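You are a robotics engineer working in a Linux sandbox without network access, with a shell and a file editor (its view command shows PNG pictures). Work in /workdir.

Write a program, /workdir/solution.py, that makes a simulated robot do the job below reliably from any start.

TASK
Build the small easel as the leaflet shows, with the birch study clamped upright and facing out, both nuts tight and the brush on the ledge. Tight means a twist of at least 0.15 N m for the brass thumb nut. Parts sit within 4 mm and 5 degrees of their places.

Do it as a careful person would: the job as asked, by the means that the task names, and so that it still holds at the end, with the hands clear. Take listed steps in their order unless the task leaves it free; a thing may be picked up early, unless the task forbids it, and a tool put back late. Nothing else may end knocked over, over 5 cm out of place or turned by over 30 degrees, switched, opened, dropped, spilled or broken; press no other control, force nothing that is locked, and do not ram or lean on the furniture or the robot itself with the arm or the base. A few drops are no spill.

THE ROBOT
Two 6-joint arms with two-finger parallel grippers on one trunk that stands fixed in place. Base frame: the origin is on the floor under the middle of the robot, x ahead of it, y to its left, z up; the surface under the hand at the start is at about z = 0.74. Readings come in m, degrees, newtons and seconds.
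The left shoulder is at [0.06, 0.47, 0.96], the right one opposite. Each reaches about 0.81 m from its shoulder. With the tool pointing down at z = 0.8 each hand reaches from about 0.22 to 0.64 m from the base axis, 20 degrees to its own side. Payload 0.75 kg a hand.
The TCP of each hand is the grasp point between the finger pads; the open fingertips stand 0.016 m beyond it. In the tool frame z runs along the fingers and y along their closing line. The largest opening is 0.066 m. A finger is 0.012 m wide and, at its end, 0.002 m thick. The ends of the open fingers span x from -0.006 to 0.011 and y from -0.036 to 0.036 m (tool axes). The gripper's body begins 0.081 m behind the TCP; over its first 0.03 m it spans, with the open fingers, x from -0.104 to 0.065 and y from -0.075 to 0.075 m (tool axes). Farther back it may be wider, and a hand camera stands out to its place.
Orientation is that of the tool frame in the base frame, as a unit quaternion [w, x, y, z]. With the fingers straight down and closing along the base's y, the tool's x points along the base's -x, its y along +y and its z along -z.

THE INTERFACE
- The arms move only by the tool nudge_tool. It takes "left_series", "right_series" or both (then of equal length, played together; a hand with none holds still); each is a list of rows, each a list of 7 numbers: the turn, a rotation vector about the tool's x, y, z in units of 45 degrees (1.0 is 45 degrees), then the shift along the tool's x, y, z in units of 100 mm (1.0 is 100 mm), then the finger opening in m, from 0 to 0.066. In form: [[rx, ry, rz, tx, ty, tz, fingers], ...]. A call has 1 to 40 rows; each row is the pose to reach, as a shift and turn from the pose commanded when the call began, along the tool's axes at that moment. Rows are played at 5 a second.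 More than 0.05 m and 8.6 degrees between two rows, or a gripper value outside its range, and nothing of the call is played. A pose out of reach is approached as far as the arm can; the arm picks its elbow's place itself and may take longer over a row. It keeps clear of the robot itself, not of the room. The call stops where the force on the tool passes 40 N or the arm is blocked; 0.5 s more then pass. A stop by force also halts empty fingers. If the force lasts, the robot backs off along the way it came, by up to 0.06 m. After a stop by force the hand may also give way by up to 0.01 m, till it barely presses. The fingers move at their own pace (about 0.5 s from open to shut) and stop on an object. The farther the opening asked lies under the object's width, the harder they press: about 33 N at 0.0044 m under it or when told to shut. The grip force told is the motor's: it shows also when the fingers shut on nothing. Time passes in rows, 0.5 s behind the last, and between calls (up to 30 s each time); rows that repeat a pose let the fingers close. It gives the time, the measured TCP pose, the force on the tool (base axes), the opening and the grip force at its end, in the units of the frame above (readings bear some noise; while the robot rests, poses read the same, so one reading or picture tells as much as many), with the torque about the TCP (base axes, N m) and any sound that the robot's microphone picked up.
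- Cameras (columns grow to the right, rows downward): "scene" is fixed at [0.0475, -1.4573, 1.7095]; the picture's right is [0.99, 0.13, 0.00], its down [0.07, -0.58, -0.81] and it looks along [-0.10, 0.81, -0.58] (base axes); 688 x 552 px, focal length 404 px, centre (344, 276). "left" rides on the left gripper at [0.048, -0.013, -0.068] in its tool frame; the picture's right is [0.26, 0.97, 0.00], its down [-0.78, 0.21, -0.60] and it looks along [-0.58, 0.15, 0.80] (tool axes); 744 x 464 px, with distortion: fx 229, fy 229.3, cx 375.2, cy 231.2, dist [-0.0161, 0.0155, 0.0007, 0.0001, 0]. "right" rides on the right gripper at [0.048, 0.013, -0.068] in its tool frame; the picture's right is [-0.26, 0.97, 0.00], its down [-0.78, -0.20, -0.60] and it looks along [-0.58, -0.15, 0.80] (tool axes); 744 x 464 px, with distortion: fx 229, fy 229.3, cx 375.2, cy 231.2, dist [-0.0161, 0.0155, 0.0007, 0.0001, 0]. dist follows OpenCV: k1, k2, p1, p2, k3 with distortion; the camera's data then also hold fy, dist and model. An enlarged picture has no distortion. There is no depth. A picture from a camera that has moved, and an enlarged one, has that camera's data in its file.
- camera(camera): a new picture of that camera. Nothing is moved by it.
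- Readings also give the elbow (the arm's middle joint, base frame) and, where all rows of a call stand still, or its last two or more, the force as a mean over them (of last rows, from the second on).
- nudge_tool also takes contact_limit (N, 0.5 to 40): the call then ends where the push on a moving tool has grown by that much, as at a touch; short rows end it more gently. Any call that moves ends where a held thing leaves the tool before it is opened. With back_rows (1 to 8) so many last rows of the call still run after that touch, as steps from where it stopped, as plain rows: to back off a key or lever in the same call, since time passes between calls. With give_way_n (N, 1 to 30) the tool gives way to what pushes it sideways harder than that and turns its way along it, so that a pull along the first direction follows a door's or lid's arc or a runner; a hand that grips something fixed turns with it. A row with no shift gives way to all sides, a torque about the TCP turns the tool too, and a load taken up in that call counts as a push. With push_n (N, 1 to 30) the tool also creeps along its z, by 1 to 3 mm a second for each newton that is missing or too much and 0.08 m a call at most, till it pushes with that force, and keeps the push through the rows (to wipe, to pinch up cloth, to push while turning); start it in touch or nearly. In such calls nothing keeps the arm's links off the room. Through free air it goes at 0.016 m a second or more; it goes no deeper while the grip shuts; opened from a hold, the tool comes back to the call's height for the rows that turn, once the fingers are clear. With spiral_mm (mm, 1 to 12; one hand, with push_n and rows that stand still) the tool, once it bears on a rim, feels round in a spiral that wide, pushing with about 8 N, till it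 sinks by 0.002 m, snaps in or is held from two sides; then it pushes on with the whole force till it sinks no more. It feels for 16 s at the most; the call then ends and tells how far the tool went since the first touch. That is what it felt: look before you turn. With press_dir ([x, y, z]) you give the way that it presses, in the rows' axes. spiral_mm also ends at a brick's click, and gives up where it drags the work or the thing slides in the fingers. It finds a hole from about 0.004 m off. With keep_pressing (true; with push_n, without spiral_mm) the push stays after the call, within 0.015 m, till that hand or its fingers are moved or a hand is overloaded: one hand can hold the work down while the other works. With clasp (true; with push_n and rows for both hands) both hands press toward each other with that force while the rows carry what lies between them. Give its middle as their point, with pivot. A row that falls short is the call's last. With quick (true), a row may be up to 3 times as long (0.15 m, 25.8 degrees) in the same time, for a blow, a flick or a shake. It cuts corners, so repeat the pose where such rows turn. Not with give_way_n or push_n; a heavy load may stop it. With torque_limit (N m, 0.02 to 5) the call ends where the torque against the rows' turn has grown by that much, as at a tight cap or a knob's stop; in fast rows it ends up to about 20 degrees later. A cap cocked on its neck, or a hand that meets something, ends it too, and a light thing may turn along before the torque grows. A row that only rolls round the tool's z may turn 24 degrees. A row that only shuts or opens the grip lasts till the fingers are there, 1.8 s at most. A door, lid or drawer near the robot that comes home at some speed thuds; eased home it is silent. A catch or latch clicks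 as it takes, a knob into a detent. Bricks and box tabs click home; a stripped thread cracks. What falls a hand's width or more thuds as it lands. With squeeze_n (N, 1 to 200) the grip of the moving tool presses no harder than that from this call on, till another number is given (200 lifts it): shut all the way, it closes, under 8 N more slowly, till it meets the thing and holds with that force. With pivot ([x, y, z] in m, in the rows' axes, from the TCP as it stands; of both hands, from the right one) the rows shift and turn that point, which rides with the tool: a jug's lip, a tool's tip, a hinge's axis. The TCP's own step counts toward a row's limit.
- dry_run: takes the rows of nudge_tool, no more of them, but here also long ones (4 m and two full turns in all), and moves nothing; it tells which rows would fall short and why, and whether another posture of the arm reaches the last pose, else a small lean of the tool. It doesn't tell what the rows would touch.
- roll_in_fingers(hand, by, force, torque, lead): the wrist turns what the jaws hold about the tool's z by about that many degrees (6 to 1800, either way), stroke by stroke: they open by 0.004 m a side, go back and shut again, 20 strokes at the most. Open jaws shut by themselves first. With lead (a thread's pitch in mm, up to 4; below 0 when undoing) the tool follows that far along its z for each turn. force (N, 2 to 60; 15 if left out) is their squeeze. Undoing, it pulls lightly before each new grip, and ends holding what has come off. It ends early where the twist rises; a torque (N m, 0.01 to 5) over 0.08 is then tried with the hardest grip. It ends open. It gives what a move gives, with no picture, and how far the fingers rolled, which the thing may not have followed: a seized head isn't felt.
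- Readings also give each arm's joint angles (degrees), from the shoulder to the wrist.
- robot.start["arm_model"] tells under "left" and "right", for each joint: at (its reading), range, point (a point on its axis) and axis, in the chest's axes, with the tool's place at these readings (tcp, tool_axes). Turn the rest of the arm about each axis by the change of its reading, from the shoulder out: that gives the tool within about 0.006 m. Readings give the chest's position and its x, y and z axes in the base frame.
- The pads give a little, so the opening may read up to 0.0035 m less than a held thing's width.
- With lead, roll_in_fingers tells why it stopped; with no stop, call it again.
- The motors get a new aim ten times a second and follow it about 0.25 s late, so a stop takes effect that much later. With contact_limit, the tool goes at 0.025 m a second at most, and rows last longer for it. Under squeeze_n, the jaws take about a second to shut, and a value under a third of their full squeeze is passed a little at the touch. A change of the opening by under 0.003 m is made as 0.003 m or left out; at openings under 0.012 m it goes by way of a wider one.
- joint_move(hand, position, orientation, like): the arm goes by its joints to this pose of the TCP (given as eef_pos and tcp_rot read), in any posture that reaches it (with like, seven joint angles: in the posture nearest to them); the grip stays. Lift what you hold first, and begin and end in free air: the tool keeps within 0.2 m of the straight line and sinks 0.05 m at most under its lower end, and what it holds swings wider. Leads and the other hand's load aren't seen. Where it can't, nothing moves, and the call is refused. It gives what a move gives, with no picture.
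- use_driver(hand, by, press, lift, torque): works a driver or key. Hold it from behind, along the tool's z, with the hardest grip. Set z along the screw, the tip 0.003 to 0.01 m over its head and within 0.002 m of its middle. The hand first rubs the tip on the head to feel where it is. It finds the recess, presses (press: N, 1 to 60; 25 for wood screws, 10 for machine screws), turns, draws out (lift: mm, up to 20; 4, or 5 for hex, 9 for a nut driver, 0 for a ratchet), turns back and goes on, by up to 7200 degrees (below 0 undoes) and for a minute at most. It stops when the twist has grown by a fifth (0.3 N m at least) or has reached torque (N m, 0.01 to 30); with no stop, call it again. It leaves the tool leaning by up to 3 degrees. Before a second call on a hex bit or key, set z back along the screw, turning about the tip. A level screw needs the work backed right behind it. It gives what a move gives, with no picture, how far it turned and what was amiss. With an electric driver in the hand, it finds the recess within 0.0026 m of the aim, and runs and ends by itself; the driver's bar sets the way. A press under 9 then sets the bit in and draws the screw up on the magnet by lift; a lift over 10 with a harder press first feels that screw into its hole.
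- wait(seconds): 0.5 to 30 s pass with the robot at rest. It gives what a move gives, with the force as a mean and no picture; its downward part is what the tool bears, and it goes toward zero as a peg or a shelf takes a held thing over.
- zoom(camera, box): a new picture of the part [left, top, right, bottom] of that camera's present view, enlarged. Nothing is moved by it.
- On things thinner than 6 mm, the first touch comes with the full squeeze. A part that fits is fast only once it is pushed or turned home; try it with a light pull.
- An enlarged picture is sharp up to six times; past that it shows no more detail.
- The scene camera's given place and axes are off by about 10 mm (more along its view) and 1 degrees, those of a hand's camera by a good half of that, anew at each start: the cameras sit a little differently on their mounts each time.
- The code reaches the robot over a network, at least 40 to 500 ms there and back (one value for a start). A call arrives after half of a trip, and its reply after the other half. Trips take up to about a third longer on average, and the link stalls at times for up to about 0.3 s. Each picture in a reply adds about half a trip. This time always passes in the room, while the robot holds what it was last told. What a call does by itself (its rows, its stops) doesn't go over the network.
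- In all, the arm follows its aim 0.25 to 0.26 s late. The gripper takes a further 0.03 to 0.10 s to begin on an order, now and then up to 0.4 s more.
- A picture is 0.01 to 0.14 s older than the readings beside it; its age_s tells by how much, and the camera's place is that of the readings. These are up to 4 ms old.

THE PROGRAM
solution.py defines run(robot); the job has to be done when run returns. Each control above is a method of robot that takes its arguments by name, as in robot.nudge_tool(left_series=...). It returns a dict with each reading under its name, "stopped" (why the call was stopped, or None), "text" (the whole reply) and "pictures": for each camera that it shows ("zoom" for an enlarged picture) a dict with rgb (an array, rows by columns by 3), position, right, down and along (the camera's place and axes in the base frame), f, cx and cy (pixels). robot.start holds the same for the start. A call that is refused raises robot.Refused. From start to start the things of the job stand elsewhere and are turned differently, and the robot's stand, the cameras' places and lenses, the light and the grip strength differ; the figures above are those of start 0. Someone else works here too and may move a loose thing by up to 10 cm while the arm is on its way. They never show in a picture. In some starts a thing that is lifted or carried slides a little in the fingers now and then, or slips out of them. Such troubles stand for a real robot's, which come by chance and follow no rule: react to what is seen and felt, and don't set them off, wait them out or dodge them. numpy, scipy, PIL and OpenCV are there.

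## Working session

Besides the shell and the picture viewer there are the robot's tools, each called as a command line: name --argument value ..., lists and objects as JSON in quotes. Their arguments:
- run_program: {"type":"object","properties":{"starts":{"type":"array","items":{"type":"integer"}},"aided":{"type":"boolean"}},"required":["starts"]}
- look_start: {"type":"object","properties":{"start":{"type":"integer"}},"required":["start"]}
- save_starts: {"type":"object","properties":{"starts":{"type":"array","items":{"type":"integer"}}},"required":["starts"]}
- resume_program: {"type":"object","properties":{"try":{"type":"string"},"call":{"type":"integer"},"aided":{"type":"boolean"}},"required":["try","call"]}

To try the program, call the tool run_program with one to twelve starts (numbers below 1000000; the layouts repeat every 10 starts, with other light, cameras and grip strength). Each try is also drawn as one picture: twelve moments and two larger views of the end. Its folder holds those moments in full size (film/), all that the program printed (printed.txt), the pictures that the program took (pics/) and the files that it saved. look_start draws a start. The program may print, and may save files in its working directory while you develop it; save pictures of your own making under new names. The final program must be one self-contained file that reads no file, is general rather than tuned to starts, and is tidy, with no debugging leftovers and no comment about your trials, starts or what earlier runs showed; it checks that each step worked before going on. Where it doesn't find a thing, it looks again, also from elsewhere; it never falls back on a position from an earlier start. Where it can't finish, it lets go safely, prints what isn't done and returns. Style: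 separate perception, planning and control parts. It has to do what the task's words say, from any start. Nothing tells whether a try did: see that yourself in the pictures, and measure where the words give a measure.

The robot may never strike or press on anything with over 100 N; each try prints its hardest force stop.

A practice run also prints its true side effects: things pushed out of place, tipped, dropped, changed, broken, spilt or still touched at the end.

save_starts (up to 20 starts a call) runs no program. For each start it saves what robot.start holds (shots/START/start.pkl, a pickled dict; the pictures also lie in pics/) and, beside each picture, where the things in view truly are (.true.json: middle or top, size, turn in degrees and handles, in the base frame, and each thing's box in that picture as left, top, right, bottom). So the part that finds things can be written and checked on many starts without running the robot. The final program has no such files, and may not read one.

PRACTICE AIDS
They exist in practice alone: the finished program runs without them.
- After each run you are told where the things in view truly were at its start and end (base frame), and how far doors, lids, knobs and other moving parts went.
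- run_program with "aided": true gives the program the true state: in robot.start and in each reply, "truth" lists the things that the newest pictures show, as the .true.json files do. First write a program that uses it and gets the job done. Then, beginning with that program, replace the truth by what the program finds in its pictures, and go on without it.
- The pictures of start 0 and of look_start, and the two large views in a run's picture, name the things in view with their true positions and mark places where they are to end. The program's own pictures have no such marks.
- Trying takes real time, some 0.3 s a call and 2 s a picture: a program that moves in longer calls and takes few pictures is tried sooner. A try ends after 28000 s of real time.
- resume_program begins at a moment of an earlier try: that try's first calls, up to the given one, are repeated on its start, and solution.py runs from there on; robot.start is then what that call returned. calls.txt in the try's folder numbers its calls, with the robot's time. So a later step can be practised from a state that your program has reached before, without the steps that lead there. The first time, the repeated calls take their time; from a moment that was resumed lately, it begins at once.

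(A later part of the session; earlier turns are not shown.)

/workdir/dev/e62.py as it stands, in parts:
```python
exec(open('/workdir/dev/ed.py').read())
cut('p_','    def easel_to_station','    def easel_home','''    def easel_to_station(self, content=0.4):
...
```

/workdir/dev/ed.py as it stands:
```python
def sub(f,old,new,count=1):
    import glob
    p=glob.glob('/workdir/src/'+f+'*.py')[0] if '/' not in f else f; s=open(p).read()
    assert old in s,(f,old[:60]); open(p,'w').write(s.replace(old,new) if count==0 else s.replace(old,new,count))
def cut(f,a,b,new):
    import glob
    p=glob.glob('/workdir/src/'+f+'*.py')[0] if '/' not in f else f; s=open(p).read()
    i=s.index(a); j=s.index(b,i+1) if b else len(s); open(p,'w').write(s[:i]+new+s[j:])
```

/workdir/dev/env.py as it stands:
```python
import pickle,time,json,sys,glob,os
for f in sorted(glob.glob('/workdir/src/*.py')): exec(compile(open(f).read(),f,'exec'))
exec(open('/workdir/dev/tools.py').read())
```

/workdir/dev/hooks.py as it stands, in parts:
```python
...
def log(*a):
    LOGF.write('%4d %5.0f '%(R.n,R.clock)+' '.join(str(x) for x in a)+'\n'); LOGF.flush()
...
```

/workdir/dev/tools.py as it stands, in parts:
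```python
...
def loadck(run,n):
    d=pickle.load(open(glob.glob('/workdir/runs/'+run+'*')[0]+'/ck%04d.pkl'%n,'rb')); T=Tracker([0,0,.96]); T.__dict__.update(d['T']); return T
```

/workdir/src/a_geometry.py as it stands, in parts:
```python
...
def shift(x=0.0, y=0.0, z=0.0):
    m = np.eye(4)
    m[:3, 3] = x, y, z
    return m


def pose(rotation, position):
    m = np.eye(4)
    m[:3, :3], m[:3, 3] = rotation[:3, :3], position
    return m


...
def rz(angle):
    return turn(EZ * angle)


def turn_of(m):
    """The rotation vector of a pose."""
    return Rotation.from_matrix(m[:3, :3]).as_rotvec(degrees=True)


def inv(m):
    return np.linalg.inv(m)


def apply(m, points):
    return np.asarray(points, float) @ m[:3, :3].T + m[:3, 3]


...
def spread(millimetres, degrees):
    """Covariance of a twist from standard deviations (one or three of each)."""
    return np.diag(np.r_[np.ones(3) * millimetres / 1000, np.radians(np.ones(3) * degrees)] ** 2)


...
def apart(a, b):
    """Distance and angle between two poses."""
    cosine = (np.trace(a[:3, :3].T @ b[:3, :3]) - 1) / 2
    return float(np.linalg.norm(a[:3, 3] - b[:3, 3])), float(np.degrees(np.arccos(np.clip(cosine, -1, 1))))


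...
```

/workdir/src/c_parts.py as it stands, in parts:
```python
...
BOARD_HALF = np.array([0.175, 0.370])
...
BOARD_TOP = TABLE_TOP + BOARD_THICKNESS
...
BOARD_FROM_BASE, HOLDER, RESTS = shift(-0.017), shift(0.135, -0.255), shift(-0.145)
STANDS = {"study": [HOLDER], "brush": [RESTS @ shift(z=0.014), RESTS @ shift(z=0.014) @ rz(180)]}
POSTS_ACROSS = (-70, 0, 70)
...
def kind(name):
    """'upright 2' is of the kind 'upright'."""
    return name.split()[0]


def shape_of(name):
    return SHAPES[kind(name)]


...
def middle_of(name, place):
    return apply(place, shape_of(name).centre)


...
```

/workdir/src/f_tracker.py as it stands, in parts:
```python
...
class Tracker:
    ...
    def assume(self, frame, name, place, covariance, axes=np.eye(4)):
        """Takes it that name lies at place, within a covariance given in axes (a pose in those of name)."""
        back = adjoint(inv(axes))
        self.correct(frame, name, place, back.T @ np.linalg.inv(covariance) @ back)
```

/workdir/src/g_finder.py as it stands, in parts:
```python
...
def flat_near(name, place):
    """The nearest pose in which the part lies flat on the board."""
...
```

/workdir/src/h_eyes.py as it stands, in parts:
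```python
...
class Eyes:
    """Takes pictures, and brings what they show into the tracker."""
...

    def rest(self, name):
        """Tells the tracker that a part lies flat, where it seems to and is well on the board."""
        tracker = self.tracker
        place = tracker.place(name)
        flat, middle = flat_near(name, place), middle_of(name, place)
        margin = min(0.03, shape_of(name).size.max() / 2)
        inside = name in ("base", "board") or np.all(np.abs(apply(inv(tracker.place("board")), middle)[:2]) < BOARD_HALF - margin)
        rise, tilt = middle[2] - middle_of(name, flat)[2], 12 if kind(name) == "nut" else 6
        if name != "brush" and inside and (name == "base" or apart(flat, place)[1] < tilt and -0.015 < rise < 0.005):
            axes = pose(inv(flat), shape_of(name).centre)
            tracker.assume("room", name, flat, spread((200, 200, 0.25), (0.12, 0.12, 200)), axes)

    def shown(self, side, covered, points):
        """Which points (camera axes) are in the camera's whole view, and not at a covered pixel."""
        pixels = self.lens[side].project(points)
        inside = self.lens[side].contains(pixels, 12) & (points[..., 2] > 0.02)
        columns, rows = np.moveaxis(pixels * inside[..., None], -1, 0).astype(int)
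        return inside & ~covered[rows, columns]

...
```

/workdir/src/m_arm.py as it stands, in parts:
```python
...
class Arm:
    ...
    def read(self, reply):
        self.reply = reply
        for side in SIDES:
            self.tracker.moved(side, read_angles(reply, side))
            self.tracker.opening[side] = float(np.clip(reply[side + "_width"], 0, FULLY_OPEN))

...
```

```bash
cd /workdir; cat dev/v.py; python dev/v.py 033_start69 449 457; cat src/e_*.py
```

```text
"""v.py run n1 n2 ... -> pics/m.png"""
import sys,glob,cv2,numpy as np
d=glob.glob('/workdir/runs/'+sys.argv[1]+'*')[0]; fs=[]
for a in sys.argv[2:]:
    if '-' in a: lo,hi=map(int,a.split('-')); fs+=[f for f in sorted(glob.glob(d+'/v*.jpg')) if lo<=int(f[-8:-4])<=hi]
    else: fs.append(d+'/v%04d.jpg'%int(a))
ims=[cv2.resize(cv2.imread(f),(744,464)) for f in fs]; n=1 if len(ims)==1 else 2 if len(ims)<=6 else 3 if len(ims)<=12 else 4
while len(ims)%n: ims.append(ims[0]*0)
W=np.vstack([np.hstack(ims[k:k+n]) for k in range(0,len(ims),n)]); s=min(1,1750/W.shape[1])
cv2.imwrite('/workdir/pics/m.png',cv2.resize(W,None,fx=s,fy=s,interpolation=cv2.INTER_AREA)); print(len(fs))
2
# ============================================================================
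# PERCEPTION 1: fitting a shape's edges to a picture
# ============================================================================


def ramp(value, low, high):
    return np.clip((value - low) / (high - low), 0.0, 1.0)


class Picture:
    """An undistorted picture with its pinhole model."""

    def __init__(self, data, tint=(0.0, 0.0)):
        self.f, self.centre = float(data["f"]), np.array([data["cx"], data["cy"]], float) - 0.5
        self.rgb = cv2.GaussianBlur(np.ascontiguousarray(data["rgb"], np.float32), (0, 0), 0.7)
        self.size = np.array(self.rgb.shape[1::-1])
        self.tint = np.array(tint, float)
        self.black = 0.25 * float(np.percentile(self.rgb[::4, ::4].max(axis=2), 90))

    def project(self, points):
        return points[..., :2] / np.maximum(points[..., 2:], 1e-4) * self.f + self.centre

    def contains(self, pixels, margin=0):
        return np.all((pixels >= margin) & (pixels <= self.size - 1 - margin), axis=-1)

    def sample(self, pixels):
        """Colours at a two-dimensional array of pixels."""
        return cv2.remap(self.rgb, pixels.astype(np.float32), None, cv2.INTER_LINEAR, borderMode=cv2.BORDER_REPLICATE)

    def hues(self, colours):
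        """Warmth and greenness, both zero for the work board's grey."""
        red, green, blue = np.moveaxis(np.log(colours + 6.0), -1, 0)
        return red - blue - self.tint[0], green - (red + blue) / 2 - self.tint[1]

    def looks_like(self, material, colours):
        """How well colours suit a material, from 0 to 1."""
        warmth, greenness = self.hues(colours)
        lit = ramp(colours.max(axis=-1), 0.6 * self.black, 1.3 * self.black)
        if material == "wood":
            return ramp(warmth, 0.18, 0.36)
        if material == "dark wood":
            return ramp(warmth, 0.1, 0.24)
        if material == "brass":
            return np.maximum(ramp(warmth, 0.2, 0.4), ramp(colours[..., 0], 215, 235))
        if material == "teal":
            return ramp(-warmth, 0.2, 0.45) * ramp(greenness, 0.03, 0.15)
        if material == "board":
            return ramp(-np.abs(warmth), -0.25, -0.13) * ramp(-np.abs(greenness), -0.12, -0.07) * lit
        if material == "finger":
            return ramp(-colours.max(axis=-1), -2.4 * self.black, -1.4 * self.black) * ramp(-np.abs(warmth), -0.6, -0.4)
        if material == "robot":
            return (1 - lit) * ramp(-warmth, -0.45, -0.3)
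        return np.ones_like(warmth)


def hidden(points, solids):
    """Which points (camera axes) lie behind one of the convex solids (planes, camera axes)."""
    result = np.zeros(len(points), bool)
    for planes, centre, radius in solids:
        along = np.clip(points @ centre / np.einsum("ij,ij->i", points, points), 0, 1)
        near = np.flatnonzero(~result & (np.linalg.norm(points * along[:, None] - centre, axis=1) < radius))
        if len(near):
            rate = points[near] @ planes[:, :3].T
            rate[np.abs(rate) < 1e-9] = 1e-9
            reach = planes[:, 3] / rate
            enter = np.where(rate < 0, reach, 0.0).max(axis=1)
            leave = np.where(rate > 0, reach, 1.0).min(axis=1)
            result[near] = enter < leave
    return result


class Outline:
    """The edge points of a shape that a picture should show, at one pose of the shape."""

    def __init__(self, picture, shape, place, others=(), spacing=4.0):
        self.picture, self.shape = picture, shape
        eye = inv(place)[:3, 3]
        local, outward, against_air, seen = shape.contour(eye)
        points = apply(place, local)
        pixels = picture.project(points)
        ahead = picture.project(points + shape.direction @ place[:3, :3].T * 1e-4) - pixels
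        pace = np.linalg.norm(ahead, axis=1) * shape.pitch / 1e-4
        stride = np.maximum(1, np.round(spacing / np.maximum(pace, 0.05))).astype(int)
        seen &= (points[:, 2] > 0.012) & picture.contains(pixels, 4) & (shape.rank % stride == stride // 2)
        index = np.flatnonzero(seen)
        index = index[~hidden(points[index], list(others) + shape.solids_at(place))]
        self.index, self.pixels, self.points = index, pixels[index], points[index]
        self.against_air, self.edge = against_air[index], shape.edge[index]
        self.tangent = unit(ahead[index])
        normal = self.tangent[:, ::-1] * [1, -1]
        out = picture.project(self.points + outward[index] @ place[:3, :3].T * 1e-4) - self.pixels
        self.normal = normal * np.where(np.einsum("ij,ij->i", normal, out) < 0, -1, 1)[:, None]
        depth = self.points[:, 2:]
        slope = np.c_[self.normal, -np.einsum("ij,ij->i", self.normal, self.points[:, :2] / depth)]
        slope = (slope * picture.f / depth) @ place[:3, :3]
        self.jacobian = np.c_[slope, np.cross(local[index], slope)]
        self.scale = picture.f / depth[:, 0]

    def __len__(self):
        return len(self.index)

    def search(self, reach, keep=4):
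        """Finds the best steps in colour within reach pixels across each point."""
        picture, offsets = self.picture, np.arange(-reach - 4, reach + 5)
        line = self.pixels[:, None] + offsets[None, :, None] * self.normal[:, None]
        colours = sum(picture.sample(line + s * self.tangent[:, None]) for s in (-1.5, 0, 1.5)) / 3
        change = colours[:, 2:] - colours[:, :-2]
        grey = change.mean(axis=2)
        size = np.sqrt(grey ** 2 + 1.5 * ((change - grey[..., None]) ** 2).sum(axis=2))
        before, here, after = size[:, 2:-4], size[:, 3:-3], size[:, 4:-2]
        inner = (colours[:, 1:-7] + colours[:, 2:-6]) / 2
        outer = (colours[:, 6:-2] + colours[:, 7:-1]) / 2
        contrast = here / (colours[:, 4:-4].mean(axis=2) + 30)
        score = ramp(contrast, 0.02, 0.09) * (0.75 + 0.25 * ramp(contrast, 0.09, 0.3))
        score *= (here >= before) & (here > after) & picture.contains(line[:, 4:-4], 2)
        material = self.shape.material
        inside, outside = picture.looks_like(material, inner), picture.looks_like(material, outer)
        if material == "finger":
            score *= inside * ramp(outer.mean(axis=2) / (inner.mean(axis=2) + 3), 1.15, 1.6)
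        elif material != "any":
            beyond = 0.1 if material == "board" else 0.55
            score *= inside * np.where(self.against_air[:, None], 1 - (1 - beyond) * outside, 0.4 + 0.6 * outside)
        if material not in ("finger", "any", "teal"):
            score *= 1 - 0.7 * picture.looks_like("robot", outer)
        fine = 0.5 * (before - after) / np.minimum(before - 2 * here + after, -1e-6)
        best = np.argsort(-score, axis=1)[:, :keep]
        self.offset = np.take_along_axis(offsets[4:-4] + np.clip(fine, -0.5, 0.5), best, axis=1)
        self.score = np.take_along_axis(score, best, axis=1)
        return self

    def match(self, twist, tolerance):
        """For each point the nearest step's offset, and how well it agrees."""
        miss = self.offset - (self.jacobian @ twist)[:, None]
        width = np.hypot(tolerance, self.scale * self.shape.slack[self.index])[:, None]
        agree = self.score * np.exp(-0.5 * (miss / width) ** 2)
        best = agree.argmax(axis=1)[:, None]
        return np.take_along_axis(self.offset, best, axis=1)[:, 0], np.take_along_axis(agree, best, axis=1)[:, 0]

    def weights(self, agree):
        """Inverse variances; the points of one edge share its error."""
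        count = np.bincount(self.edge, agree)[self.edge]
        shared = 0.25 ** 2 + (self.scale * self.shape.slack[self.index]) ** 2
        return agree / (0.5 ** 2 + count * shared)

    def guesses(self, root, reach, rng):
        """Twists that explain the steps well, drawn from the covariance root @ root.T."""
        basis, grid = self.jacobian @ root, np.arange(-reach, reach + 1)
        rows = np.arange(len(self))[:: max(1, len(self) // 160)]
        basis, miss = basis[rows], self.offset[rows, :, None] - grid
        width = max(1.5, reach / 8)
        trials = rng.normal(size=(2500, 6)) * 1.2
        trials[0] = 0
        curvature = basis.T @ basis / len(rows)
        while True:
            table = (self.score[rows, :, None] * np.exp(-0.5 * (miss / width) ** 2)).max(axis=1)
            table[:, [0, -1]] = 0
            at = np.clip(np.rint(trials @ basis.T), -reach, reach).astype(int) + reach
            value = table[np.arange(len(rows)), at].mean(axis=1) - 0.004 * (trials ** 2).sum(axis=1)
            order = np.argsort(-value)[:300]
            moves, leaders = trials[order] @ basis.T, []
            free = np.ones(len(order), bool)
            while free.any() and len(leaders) < 12:
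                first = np.flatnonzero(free)[0]
                leaders.append(trials[order[first]])
                free &= np.sqrt(((moves - moves[first]) ** 2).mean(axis=1)) > 1.5 * width
            if width <= 1.5:
                return [root @ leader for leader in leaders[:3]]
            step = np.linalg.cholesky(np.linalg.inv(np.eye(6) * 2 + curvature * 4 / width ** 2))
            noise = rng.normal(size=(len(leaders), 150, 6)) @ step.T
            noise[:, 0] = 0
            trials = (np.array(leaders)[:, None] + noise).reshape(-1, 6)
            width = max(1.5, width * 0.65)


class Fit:
    """A shape's pose in a camera's axes, as the edges and a prior guess give it. quality is the share of the edges
    that were found, and support that share for the way of moving that they confirm least."""

    def __init__(self, picture, shape, prior, covariance, others, start, tolerances):
        self.place, self.quality, self.support, self.count, self.value = start, 0.0, 0.0, 0, -1.0
        stiffness = np.linalg.inv(covariance)
        for tolerance in tolerances:
            self.outline = outline = Outline(picture, shape, self.place, others)
            self.count = len(outline)
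            if self.count < 6:
                return
            outline.search(int(3 + 2 * tolerance))
            back, twist = to_twist(inv(self.place) @ prior), np.zeros(6)
            for _ in range(4):
                offset, agree = outline.match(twist, tolerance)
                weighted = outline.jacobian.T * outline.weights(agree)
                self.information, pull = weighted @ outline.jacobian, weighted @ offset
                twist = np.linalg.solve(self.information + stiffness, pull + stiffness @ back)
            self.place = self.place @ from_twist(twist)
            self.pull = pull - self.information @ twist
        self.agree = np.minimum(1.25 * outline.match(twist, 1.0)[1], 1)
        self.quality = float(np.average(self.agree, weights=np.bincount(outline.edge)[outline.edge] ** -0.4))
        self.value = self.quality - 0.003 * float((twist - back) @ stiffness @ (twist - back))
        weighted, floor = outline.jacobian.T * outline.weights(np.ones(self.count)), np.linalg.inv(shape.spread(1.5, 2))
        borne = (weighted * self.agree) @ outline.jacobian
        self.support = float(np.linalg.eigvals(np.linalg.solve(weighted @ outline.jacobian + floor, borne + floor)).real.min())


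def fit_shape(picture, shape, prior, covariance, others=()):
    """The best Fit near the prior pose, or None where too little of the shape is in view."""
    outline = Outline(picture, shape, prior, others)
    if len(outline) < 8:
        return None
    covariance = covariance + spread(0.02, 0.005)
    root = np.linalg.cholesky(covariance)
    doubt = float(np.percentile(np.linalg.norm(outline.jacobian @ root, axis=1), 80))
    if doubt < 1.2:
        fits = [Fit(picture, shape, prior, covariance, others, prior, (1.8, 0.9))]
    else:
        reach = int(min(3 * doubt + 4, 70))
        twists = outline.search(reach, keep=6).guesses(root, reach, np.random.default_rng(0))
        steps = (4.0, 2.5, 1.5, 0.9) if doubt > 5 else (2.5, 1.5, 0.9)
        fits = [Fit(picture, shape, prior, covariance, others, prior @ from_twist(t), steps) for t in twists]
    best = max(fits, key=lambda fit: fit.value * min(1.0, fit.count / (0.7 * len(outline))))
    return best if best.count >= 6 else None
```

View /workdir/pics/m.png

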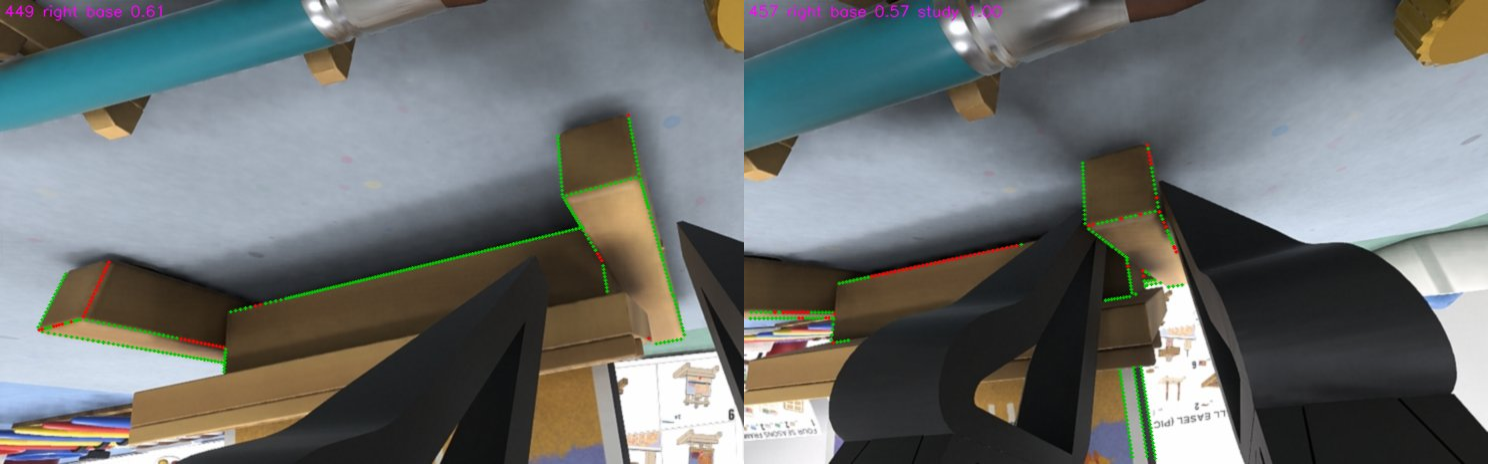

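```bash
cd /workdir; cat src/o_*.py src/oa_*.py src/ob_*.py
```

```text
# ============================================================================
# CONTROL 3: seating a part on the easel, with the other hand's camera watching
# ============================================================================


class Seating:
    """One attempt to lower a held part onto its seat."""

    def __init__(self, handling, name, place):
        self.handling, self.tracker, self.planner, self.name = handling, handling.tracker, handling.planner, name
        self.side, self.fitting = self.tracker.parent[name], FITTINGS_OF[kind(name)]
        self.arm, self.seat = handling.arms[self.side], inv(self.tracker.place("base")) @ place
        self.tips = np.outer(self.fitting.tips, EY)
        self.guides, self.views = sorted({guide for gate in self.fitting.gates for guide in self.guides_at(gate)}), []

    def guides_at(self, height):
        return self.planner.posts(self.name, self.seat, height) or ["ledge" if self.tracker.parent.get("ledge") == "base" else "base"]

    def place(self, height):
        return self.planner.over_seat(self.name, self.seat, height)

    def tool(self, height):
        return self.place(height) @ inv(self.tracker.local[self.name])

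    def offsets(self):
        return self.planner.offsets(self.name, self.seat)

    def height(self):
        return self.offsets()[:, 2].mean()

    def astray(self):
        """How far the part is off its way down, and by how much it is turned."""
        return np.abs(self.offsets()[:, :2]).max(), apart(self.tracker.place(self.name), self.place(0))[1]

    def doubt(self):
        """How uncertain it is where the part is across its way down."""
        across, deviations = (inv(self.planner.easel()) @ self.tracker.place(self.name))[:2, :3], []
        slopes = [across @ np.c_[np.eye(3), -skew(point)] for point in (*self.tips, self.tips.mean(axis=0))]
        for guide in self.guides_at(self.height()):
            covariance = self.tracker.belief(guide, self.name)[1]
            deviations.append(min(np.linalg.eigvalsh(slope @ covariance @ slope.T)[-1] for slope in slopes) ** 0.5)
        return max(deviations)

    def new_view(self, height):
        """Brings the other hand's camera to a new view of the tips at about this height."""
        watcher, top = OTHER[self.side], self.fitting.top
        busy = [self.tool(level) for level in np.linspace(0, top, 2 + int(top / 0.04))] + [self.tool(0) @ shift(z=-STAND_OFF)]
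        near = 0.09 + 0.8 * np.ptp(self.fitting.tips)
        self.handling.watch(watcher, self.place(height)[:3, 3], [self.name] + self.guides, busy, distances=(near, 0.32), used=self.views)
        self.views.append(self.tracker.place(watcher + " camera")[:3, 3])

    def inspect(self, touched=(), wide=False):
        """Measures the part and what guides it with both cameras. Tells whether the part was seen."""
        eyes, names, touched = self.handling.eyes, self.guides + [self.name], set(touched)
        margin = np.array(list(itertools.product((-1, 1), repeat=3))) * (0.07 if wide else 0.04)
        around = (apply(self.tracker.place(self.name), self.tips)[:, None] + margin).reshape(-1, 3)
        seen = eyes.look(self.side, names, np.vstack([eyes.whole(self.name), around]), touched)
        seen |= eyes.look(OTHER[self.side], names, np.vstack([eyes.whole(self.name), around]) if wide else around, touched - seen)
        return self.name in seen

    def line_up(self, height):
        """Holds the part right over its way down."""
        for attempt in range(7):
            tips, leeway = apply(self.tracker.local[self.name], np.vstack([self.tips, 0.05 * EZ])), self.fitting.leeway * (1 + 0.1 * attempt)
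            if self.arm.settle(self.tool(height), 0.35 * leeway, tips, self.planner.easel()[:3, 2]) > BLOCKED:
                raise Trouble(f"something holds the {self.name} back")
            if not self.inspect() or self.doubt() > 0.45 * leeway:
                self.new_view(height)
            elif self.astray()[0] + 1.2 * self.doubt() < leeway and self.astray()[1] < 1.2 + 0.2 * attempt:
                return
        raise Trouble(f"the {self.name} cannot be lined up")

    def lower(self, height):
        """Lowers the part, which may rub. Tells whether it got there."""
        self.arm.line(self.tool(height), CREEP if self.height() - height < 0.03 else SLOW, free=False)
        self.inspect(["base", self.name, *self.guides])
        return self.height() < max(height, self.fitting.drop) + 0.0025

    def pass_gate(self, gate):
        """Lines the part up over a hole or a post and lowers it past that; from the last one in stages down to its seat."""
        fitting = self.fitting
        levels = [gate - 0.008] if gate > 0.015 else []
        if gate == fitting.gates[-1]:
            levels += list(np.linspace(fitting.drop - 0.003, gate - 0.008, 1 + int(gate / 0.035), endpoint=False)[::-1])
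        self.line_up(gate + fitting.drop + 0.005)
        return all(self.lower(level) or self.lower(level) for level in levels)

    def run(self):
        first = self.fitting.gates[0] + self.fitting.drop
        self.handling.make_way(self.side, [self.tool(0), self.tool(self.fitting.top), self.tool(0) @ shift(z=-STAND_OFF)])
        if self.planner.progress(self.name) == "loose":
            self.handling.travel(self.side, [self.planner.approach(self.name) @ self.tool(0)])
        self.new_view(first)
        self.inspect([self.name], wide=True)
        for _ in range(3):
            if all(map(self.pass_gate, self.fitting.gates)):
                return
            self.arm.line(self.tool(first + 0.012), free=False)
            self.new_view(first)
            self.inspect([self.name], wide=True)
        raise Trouble(f"the {self.name} does not go down")


# ============================================================================
# CONTROL 4: dragging a part that stays on what bears it
# ============================================================================

# pulls: the usual and the hardest pull in newtons. stage: the longest way between two looks.
# turns: how far the hand may turn about the room's axes to steer the part. follows: the share of that turn which the part takes.
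Drag = collections.namedtuple("Drag", "pulls stage turns follows")
DRAGS = {"base": Drag((6.5, 14), 0.035, np.array([0, 0, 20]), 0.7), "study": Drag((1.5, 3.5), 0.009, np.array([0, 3, 4]), 0.3)}


class Dragging:
    """Pulls a pinched part along in short stages. It learns how hard the part drags, since the soft arm gives way to that."""

    def __init__(self, handling, side, name):
        self.handling, self.tracker, self.side, self.name = handling, handling.tracker, side, name
        self.arm, self.drag, self.bearer = handling.arms[side], DRAGS[name], handling.tracker.parent[name]
        self.first, self.friction = self.arm.tool(), self.drag.pulls[0]

    def pinch(self):
        return apply(self.arm.tool(), PINCH)

    def wrist(self):
        return turn_of(self.arm.tool() @ inv(self.first))

    def pull(self, step, wrist):
        """Shifts the pinch by a level step, and brings the hand to a turn."""
        tracker, arm, before, turned = self.tracker, self.arm, self.pinch(), self.wrist()
        goal, direction = np.r_[(before + step)[:2], apply(self.first, PINCH)[2]], unit(step)
        if not arm.line(pose(turn(wrist) @ self.first, goal) @ shift(*-PINCH), 1.5 * CREEP, free=False, force=self.friction * direction):
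            raise Trouble(f"the {self.name} is stuck")
        short, angles = (goal - self.pinch()) @ direction, tracker.angles(self.side)
        give = np.radians(arm.give(angles, direction)) @ (arm.tool()[:3, :3] @ ARM.jacobian(angles)[:3]).T
        self.friction = np.clip(self.friction + 0.6 * short / (give @ direction), 0, self.drag.pulls[1])
        went = shift(*((self.pinch() - before) * [1, 1, 0]))
        went = went @ shift(*before) @ turn(self.drag.follows * (self.wrist() - turned) * (self.drag.turns > 0)) @ shift(*-before)
        tracker.local[self.name] = inv(tracker.place(self.bearer)) @ went @ tracker.place(self.name)
        carry = adjoint(inv(tracker.place(self.name)) @ shift(*self.pinch()))
        tracker.loosen(self.name, carry @ spread((1, 1, 0.4), (0.3, 0.3, 0.7 + 50 * np.linalg.norm(step))) @ carry.T)

    def inspect(self):
        eyes, names, seen = self.handling.eyes, ["base", "study"], set()
        for side in (OTHER[self.side], self.side):
            seen |= eyes.look(side, names, np.vstack([eyes.whole(name, 0.02) for name in names]), set(names) - seen)
        if self.name not in seen:
            raise Trouble(f"the {self.name} is out of sight")

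    def towards(self, goal):
        """One stage towards a pose of the part. If the part stays where it is, the next pull is harder; after the hardest, it is drawn back."""
        tracker, (usual, hardest) = self.tracker, self.drag.pulls
        before, friction, move = tracker.local[self.name], self.friction, tracker.place(self.bearer) @ goal @ inv(tracker.place(self.name))
        wrist = np.clip(self.wrist() + np.clip(turn_of(move), -6, 6), -self.drag.turns, self.drag.turns)
        step = (apply(move, self.pinch()) - self.pinch()) * [1, 1, 0]
        length = min(np.linalg.norm(step), self.drag.stage)
        self.pull(length * unit(step), wrist)
        self.inspect()
        went = apart(before, tracker.local[self.name])[0]
        if went < 0.3 * length:
            self.friction = min(max(self.friction, friction + (hardest - usual) / 6), hardest)
            if friction == hardest and went < 0.15 * length and length > 0.5 * self.drag.stage:
                self.friction = usual
                self.pull(-0.008 * unit(step), wrist)
                raise Trouble(f"the {self.name} does not slide")

    def along(self, places, tolerance):
        """Drags the part through closely spaced poses, in the axes of what bears it, till it is within tolerance of the last."""
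        for _ in range(len(places) // 3 + 7):
            ways = np.linalg.norm((places - self.tracker.local[self.name])[:, :2, 3], axis=1)
            if ways[-1] < tolerance:
                return
            self.towards(places[min(ways.argmin() + 3, len(places) - 1)])


# ============================================================================
# CONTROL 5: turning a nut down on its stud
# ============================================================================

PITCH, STROKE = 0.001, 250
RESISTING, TIGHT = 0.07, 0.21


class Screwing:
    """Turns a nut that sits on its stud, stroke by stroke from straight above, till the wrist feels that it is tight."""

    def __init__(self, handling, name):
        self.handling, self.tracker, self.name = handling, handling.tracker, name
        self.post = handling.planner.posts(name, self.tracker.local[name])[0]
        self.arm = min(handling.arms.values(), key=lambda arm: (arm.fingers > 0, strain(arm.solve(self.rolls())).min()))
        self.side, self.idle, self.small_steps = self.arm.side, [0.06], 0

    def axis(self):
        """A pose at the foot of the nut, with its z along the stud."""
        return pose(self.tracker.place(self.post), self.tracker.place(self.name)[:3, 3])

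    def turned(self, tool, angles, lead=0.0):
        axis = self.axis()
        return np.array([axis @ rz(-angle) @ shift(z=-lead * angle / 360) @ inv(axis) @ tool for angle in angles])

    def rolls(self):
        """The tool's poses all round the nut."""
        return self.turned(self.axis() @ shift(z=0.007) @ ry(180) @ shift(*-NUT_PINCH), np.arange(0, 360, 3))

    def first_tool(self):
        """The one in which a stroke begins."""
        tools = self.rolls()
        return tools[np.nan_to_num(np.abs(self.arm.solve(tools)[:, 5] + STROKE / 2), nan=np.inf).argmin()]

    def roll(self):
        return self.tracker.angles(self.side)[5]

    def height(self):
        return self.tracker.belief("rail", self.name)[0][2, 3] - shape_of("rail").size[2]

    def twist(self):
        """The torque of the wrist on the nut."""
        return -read_pose(self.arm.reply, self.side)[:3, 2] @ self.arm.reply[self.side + "_wrist_torque"]

    def sweep(self, tools, **options):
        path = self.arm.solve(tools)
        if not np.isfinite(path).all():
            raise Trouble(f"the {self.side} arm cannot turn the {self.name}")
        return self.arm.follow(path, FAST, free=False, **options)

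    def stroke(self):
        """Turns the gripped nut as far as the wrist goes, in small steps where it resists. Tells whether it is tight."""
        first, width = self.arm.tool(), self.tracker.opening[self.side]
        ahead = np.arange(3, STROKE / 2 - self.roll(), 3)
        way = 3 * np.logical_and.accumulate(np.isfinite(self.arm.solve(self.turned(first, ahead).reshape(-1, 4, 4))[:, 0])).sum()
        turned = twist = 0
        while turned < way - 3 and self.tracker.opening[self.side] > width - 0.0018:
            step, limit = (3, {}) if self.small_steps else ((way - turned) / np.ceil((way - turned) / 90), {"torque_limit": 0.12})
            roll, angles = self.roll(), turned + np.linspace(0, step, 2 + int(step / 5))
            free = self.sweep(self.turned(first, angles, PITCH), force=-2 * self.axis()[:3, 2], **limit)
            turned += step if free else max(0, self.roll() - roll)
            before, twist = twist, self.twist() - np.median(self.idle)
            if twist > TIGHT + 0.06 or before + twist > 2 * TIGHT:
                return True
            self.small_steps = 4 if not free or twist > RESISTING else max(0, self.small_steps - 1)
            self.idle += [self.twist()] * (not self.small_steps)
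        self.tracker.local[self.name] = self.tracker.local[self.name] @ shift(z=-PITCH * turned / 360)
        return False

    def inspect(self):
        eyes = self.handling.eyes
        if self.name not in eyes.look(self.side, ["rail", self.post, self.name], eyes.whole(self.name, 0.02), [self.post, self.name]):
            raise Trouble(f"the {self.name} is not seen on its stud")

    def regrip(self):
        """Opens the fingers, turns them back, and shuts them on the nut again."""
        arm = self.arm
        if self.tracker.opening[self.side] < NUT_WIDTH - 0.005:
            raise Trouble(f"the fingers have slid off the {self.name}")
        arm.relax()
        arm.grip(NUT_WIDTH + 0.012)
        self.sweep(self.turned(self.first_tool(), np.linspace(self.roll() + STROKE / 2, 0, 50)))
        self.inspect()
        if arm.settle(self.first_tool(), 0.0012) > 0.003 or abs(arm.grip(0) - NUT_WIDTH) > 0.002:
            raise Trouble(f"the fingers did not close on the {self.name}")

    def run(self):
        self.handling.make_way(self.side, self.rolls()[::10])
        if self.arm.fingers > 0:
            self.handling.close_on(self.side, self.name, Grasps([inv(self.tracker.place(self.name)) @ self.first_tool()], [NUT_WIDTH], [0]))
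        for _ in range(18):
            if self.stroke():
                self.handling.let_go(self.side)
                self.tracker.loosen(self.name, spread((0.3, 0.3, 1.5), 0.3))
                self.inspect()
                if self.height() < 0.0036:
                    return
                break
            self.regrip()
        raise Trouble(f"the {self.name} does not go down its thread")
```

```bash
cd /workdir; grep -n "brush" runs/033_start60/log.txt | cut -c1-220 | head -30; echo; grep -n "brush" runs/033_start68/log.txt | cut -c1-220 | head -40
```

```text
25:  29    30     see 28 left brush 1.00/131
1272: 819  1541 > find [base,brush]
1273: 819  1541 PLAN brush [right,pinch[ 0.   0.  -1.5] z[ 0. -0. -1.] y[-1. -0.  0.],seat 1.4] [ 50.  34.  91. -35.  40. -17.]
1274: 819  1541 > reach_for right brush pinch[ 0.   0.  -1.5] z[ 0. -0. -1.] y[-1. -0.  0.]
1278: 822  1547     see 822 right BAD-base 0.39/73 brush 1.00/109
1280: 824  1549     see 824 right BAD-base 0.32/61 brush 0.99/103
1284: 828  1555     see 828 right BAD-base 0.50/97 brush 0.96/74
1286: 828  1555 > find [base,brush]
1287: 828  1555 PLAN brush [right,pinch[-0.1  0.1 -3.4] z[ 0.  0. -1.] y[-1. -0. -0.],seat 0.8] [ 50.  33.  93. -35.  37. -17.]
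1289: 829  1558 > watch left [ 0.5 -0.1  0.8] [brush,ledge] [[ 454.8 -112.2  827.5],[ 449.8 -112.3  853.4],[ 444.7 -112.4  879.3],[ 430.4 -114.6  871. ]]
1291: 832  1572     see 832 right ledge 0.75/318 brush 0.98/73
1292: 833  1572     see 833 left base 0.77/140 ledge 0.63/348 brush 0.78/24
1293: 833  1572   * brush offs [ 0.1 -1.3 52.3  1.4 -1.3 50.8] turn [ 0.8 -0.2  0. ] doubt 1.02 pinch [ 0.   0.7 -4.4] z [ -0.    1.4 -57.3]
1296: 835  1574     see 835 right ledge 0.69/295 brush 0.96/74
1297: 836  1574     see 836 left base 0.71/147 ledge 0.60/234 brush 0.79/19
1298: 836  1574   * brush offs [ 0.5  0.2 30.8  1.1  0.2 30. ] turn [ 0.4 -0.  -0. ] doubt 0.80 pinch [ 0.   0.8 -4.4] z [ -0.    1.3 -57.3]
1299: 837  1574     see 837 right ledge 0.69/296 brush 0.96/74
1300: 838  1574     see 838 left base 0.73/147 ledge 0.59/233 brush 0.79/19
1301: 838  1574   * brush offs [ 0.6  0.2 31.   1.4  0.2 30. ] turn [ 0.5 -0.  -0. ] doubt 0.72 pinch [-0.   0.7 -4.4] z [  0.    1.1 -57.3]
1302: 839  1574     see 839 right ledge 0.71/295 brush 0.96/74
1303: 840  1574     see 840 left base 0.72/147 ledge 0.57/233 brush 0.72/19
1304: 840  1574   * brush offs [ 0.6  0.3 31.3  1.6  0.3 29.9] turn [ 0.7 -0.  -0. ] doubt 0.67 pinch [-0.1  0.7 -4.4] z [  0.    1.  -57.3]
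1307: 842  1578     see 842 right base 0.68/56 ledge 0.73/169 brush 0.93/73
1308: 843  1578     see 843 left base 0.71/116 ledge 0.58/145 brush 0.83/16
1309: 843  1578   * brush offs [-0.   0.2 15.2  1.1  0.2 13.1] turn [ 0.9  0.  -0.2] doubt 1.36 pinch [-0.1  0.6 -4.6] z [  0.1   0.2 -57.3]
1313: 847  1583     see 847 left base 0.59/232 brush 0.85/88
1314: 848  1583     see 848 right base 0.88/82 brush 0.60/129
1323: 848  1583   =  brush [ 1.8 -0.2 -1. ] [-0.  -0.  -0.3]
1341: 852  1602   =  brush [ 1.8 -0.2 -1. ] [-0.  -0.  -0.3]
1354: 852  1602 END brush base [ 462.3 -115.1  818.1] 0.9

27:  29    36     see 29 left brush 0.98/126
1473: 953  1819 > find [base,brush]
1474: 953  1819 PLAN brush None None
1475: 953  1819 > visit brush
1476: 953  1819 > watch right [ 0.3 -0.   0.8] [brush]
1478: 955  1823     see 955 right BAD-base 0.36/114 brush 0.98/95
1479: 955  1823 TROUBLE there is no way to handle the brush
1483: 956  1823 > find [base,brush]
1484: 956  1823 PLAN brush [right,pinch[ 0.   0.  -1.5] z[ 0. -0. -1.] y[-1. -0.  0.],seat 0.3] [ 58.  46.  67. -31.  54. -17.]
1485: 956  1823 > reach_for right brush pinch[ 0.   0.  -1.5] z[ 0. -0. -1.] y[-1. -0.  0.]
1489: 959  1828     see 959 right BAD-base 0.51/85 brush 0.99/117
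1491: 961  1831     see 961 right BAD-base 0.38/73 brush 0.96/114
1495: 965  1836     see 965 right BAD-base 0.55/97 brush 0.90/97
1497: 965  1836 > find [base,brush]
1498: 965  1836 PLAN brush [right,pinch[-0.   0.8 -1.6] z[ 0.  0. -1.] y[-1. -0. -0.],seat 0.4] [ 57.  45.  69. -31.  51. -18.]
1500: 966  1840 > watch left [ 0.4 -0.   0.8] [brush,ledge] [[443.2 -16.2 828.4],[438.1 -16.3 854.3],[433.  -16.3 880.2],[418.7 -18.2 872. ]]
1502: 968  1846     see 968 right ledge 0.77/312 brush 0.96/83
1503: 969  1846     see 969 left base 0.78/146 ledge 0.73/337 BAD-brush 0.52/43/s0.21
1504: 969  1846   * brush offs [-0.2  0.4 48.6 -0.2  0.5 50.2] turn [-0.5 -0.2  0.4] doubt 2.04 pinch [ 0.   0.3 -1.3] z [  0.    2.6 -57.2]
1510: 974  1851     see 974 right ledge 0.72/271 brush 0.95/84
1511: 975  1851     see 975 left base 0.78/188 ledge 0.63/447 BAD-brush 0.57/60
1512: 975  1851   * brush offs [ 0.8 -0.8 29.5  0.6 -0.8 29.4] turn [-0.  -0.1 -0.1] doubt 1.93 pinch [-0.   0.3 -1.4] z [  0.    2.6 -57.2]
1513: 975  1851 > watch left [ 0.4 -0.   0.8] [brush,ledge] [[443.  -16.  828.9],[437.9 -16.  854.8],[432.9 -16.1 880.7],[418.6 -18.5 872.5]]
1515: 977  1858     see 977 right ledge 0.72/267 brush 0.97/86
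1516: 978  1858     see 978 left base 0.97/56 ledge 0.59/214 brush 0.84/17
1517: 978  1858   * brush offs [ 0.5  0.2 29.7  0.8  0.2 29.2] turn [ 0.2 -0.1 -0.1] doubt 0.94 pinch [-0.1  0.4 -1.4] z [  0.    2.4 -57.2]
1520: 980  1861     see 980 right ledge 0.79/175 brush 0.92/87
1521: 981  1861     see 981 left base 0.97/57 ledge 0.63/227 brush 0.91/15
1522: 981  1861   * brush offs [ 0.3  0.7 16.2  1.7  0.7 14.1] turn [ 1.  -0.3 -0.1] doubt 1.05 pinch [-0.1  1.2 -1.9] z [  0.    1.8 -57.3]
1526: 985  1866     see 985 left base 0.98/54 brush 0.67/155
1527: 986  1866     see 986 right brush 0.62/136
1537: 986  1866   =  brush [ 1.3  0.1 -0.1] [ 0.4 -0.  -0.1]
1555: 989  1878   =  brush [ 1.3  0.1 -0.1] [ 0.4 -0.  -0.1]
1568: 989  1878 END brush base [450.8 -18.7 818.5] 0.3
```

```bash
cd /workdir; cp -r src backup/src_10; python - <<'E'
exec(open('dev/ed.py').read())
cut('h_','    def rest(self, name):','    def shown(','''    def rest(self, name):
        """Tells the tracker that a part lies flat, where it seems to and is well on the board or, for the brush, on its rests."""
        tracker = self.tracker
        place = tracker.place(name)
        flat, middle = flat_near(name, place), middle_of(name, place)
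        bearer, reach = np.eye(4), BOARD_HALF - min(0.03, shape_of(name).size.max() / 2)
        if name == "brush":
            bearer, reach, flat[2, 3] = RESTS, (0.008, 0.03), BOARD_TOP + REST_HEIGHT
        inside = name in ("base", "board") or np.all(np.abs(apply(inv(tracker.place("board") @ bearer), middle)[:2]) < reach)
        rise, tilt = middle[2] - middle_of(name, flat)[2], 12 if kind(name) == "nut" else 6
        if inside and (name == "base" or apart(flat, place)[1] < tilt and -0.015 < rise < 0.005):
            axes = pose(inv(flat), shape_of(name).centre)
            tracker.assume("room", name, flat, spread((200, 200, 0.25), (0.12, 0.12, 200)), axes)

''')
sub('c_','''STANDS = {"study": [HOLDER], "brush": [RESTS @ shift(z=0.014), RESTS @ shift(z=0.014) @ rz(180)]}''','''REST_HEIGHT = 0.014
STANDS = {"study": [HOLDER], "brush": [RESTS @ shift(z=REST_HEIGHT) @ rz(yaw) for yaw in (0, 180)]}''')
E
cat > dev/t58.py <<'E'
exec(open('/workdir/dev/env.py').read())
np.set_printoptions(precision=1,suppress=True,linewidth=200)
for d in sorted(glob.glob('runs/033_start6*')):
    n=[int(l.split()[0]) for l in open(d+'/log.txt') if 'STEP 1' in l][0]
    T=loadck(d[5:],n); b=inv(T.place('board'))
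    E=Eyes.__new__(Eyes); E.tracker=T
    a=(b@T.place('brush'))[:3,3]*1e3; t0=turn_of(T.place('brush')); base0=T.place('base')[:3,3]*1e3; E.rest('brush'); b=inv(T.place('board'))
    print(d[-2:],n,'brush',a,t0,'->',(b@T.place('brush'))[:3,3]*1e3,turn_of(T.place('brush')),T.place('base')[:3,3]*1e3-base0)
E
python dev/t58.py; python dev/lint.py
```

```text
60 29 brush [-146.    -2.2    5.5] [-2.5 -0.   0.5] -> [-145.5   -1.1   13.9] [0.  0.  0.4] [-0.1  0.5  0. ]
61 27 brush [-146.2   -0.9   14.4] [2.3 0.  0.1] -> [-146.4   -0.6   14. ] [0.  0.  0.8] [ 0.  -0.4  0. ]
62 31 brush [-147.4   -1.7   10.8] [0.2 0.  0.8] -> [-146.5   -1.5   13.8] [0.1 0.  0.9] [-0.1  0.2  0. ]
63 31 brush [-146.    -1.1   11.4] [-1.4  0.   2.3] -> [-145.4   -1.6   13.8] [-0. -0.  2.] [0.1 0.8 0. ]
64 34 brush [-145.6   -0.3   14.4] [ 0.5  0.1 -0.1] -> [-145.6   -0.2   14. ] [0. 0. 0.] [ 0.  0. -0.]
65 28 brush [-144.6   -0.1   16.4] [ 1.3  0.3 -0.5] -> [-145.5   -1.    13.9] [ 0.1 -0.  -0.1] [-0.2 -0.3  0. ]
66 33 brush [-145.9   -0.7   13.4] [-0.8  0.1 -0.2] -> [-145.9   -0.8   13.8] [-0.   0.  -0.1] [-0.   0.7  0. ]
67 36 brush [-146.5   -2.2   13.2] [ 0.8 -0.2 -1.1] -> [-146.3   -2.1   13.8] [ 0.1 -0.  -0.9] [-0.2 -0.1  0. ]
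68 29 brush [-147.1   -5.     4.1] [-1.8 -0.   0.5] -> [-145.3   -0.7   13.9] [0.1 0.  0.1] [-0.3  0.2  0. ]
69 29 brush [-145.3   -0.4   14.7] [-3.1  0.1 -1.3] -> [-145.3   -0.4   13.9] [-0.   0.  -1.5] [-0.1  0.8  0. ]
lines 2851 longest 146
```

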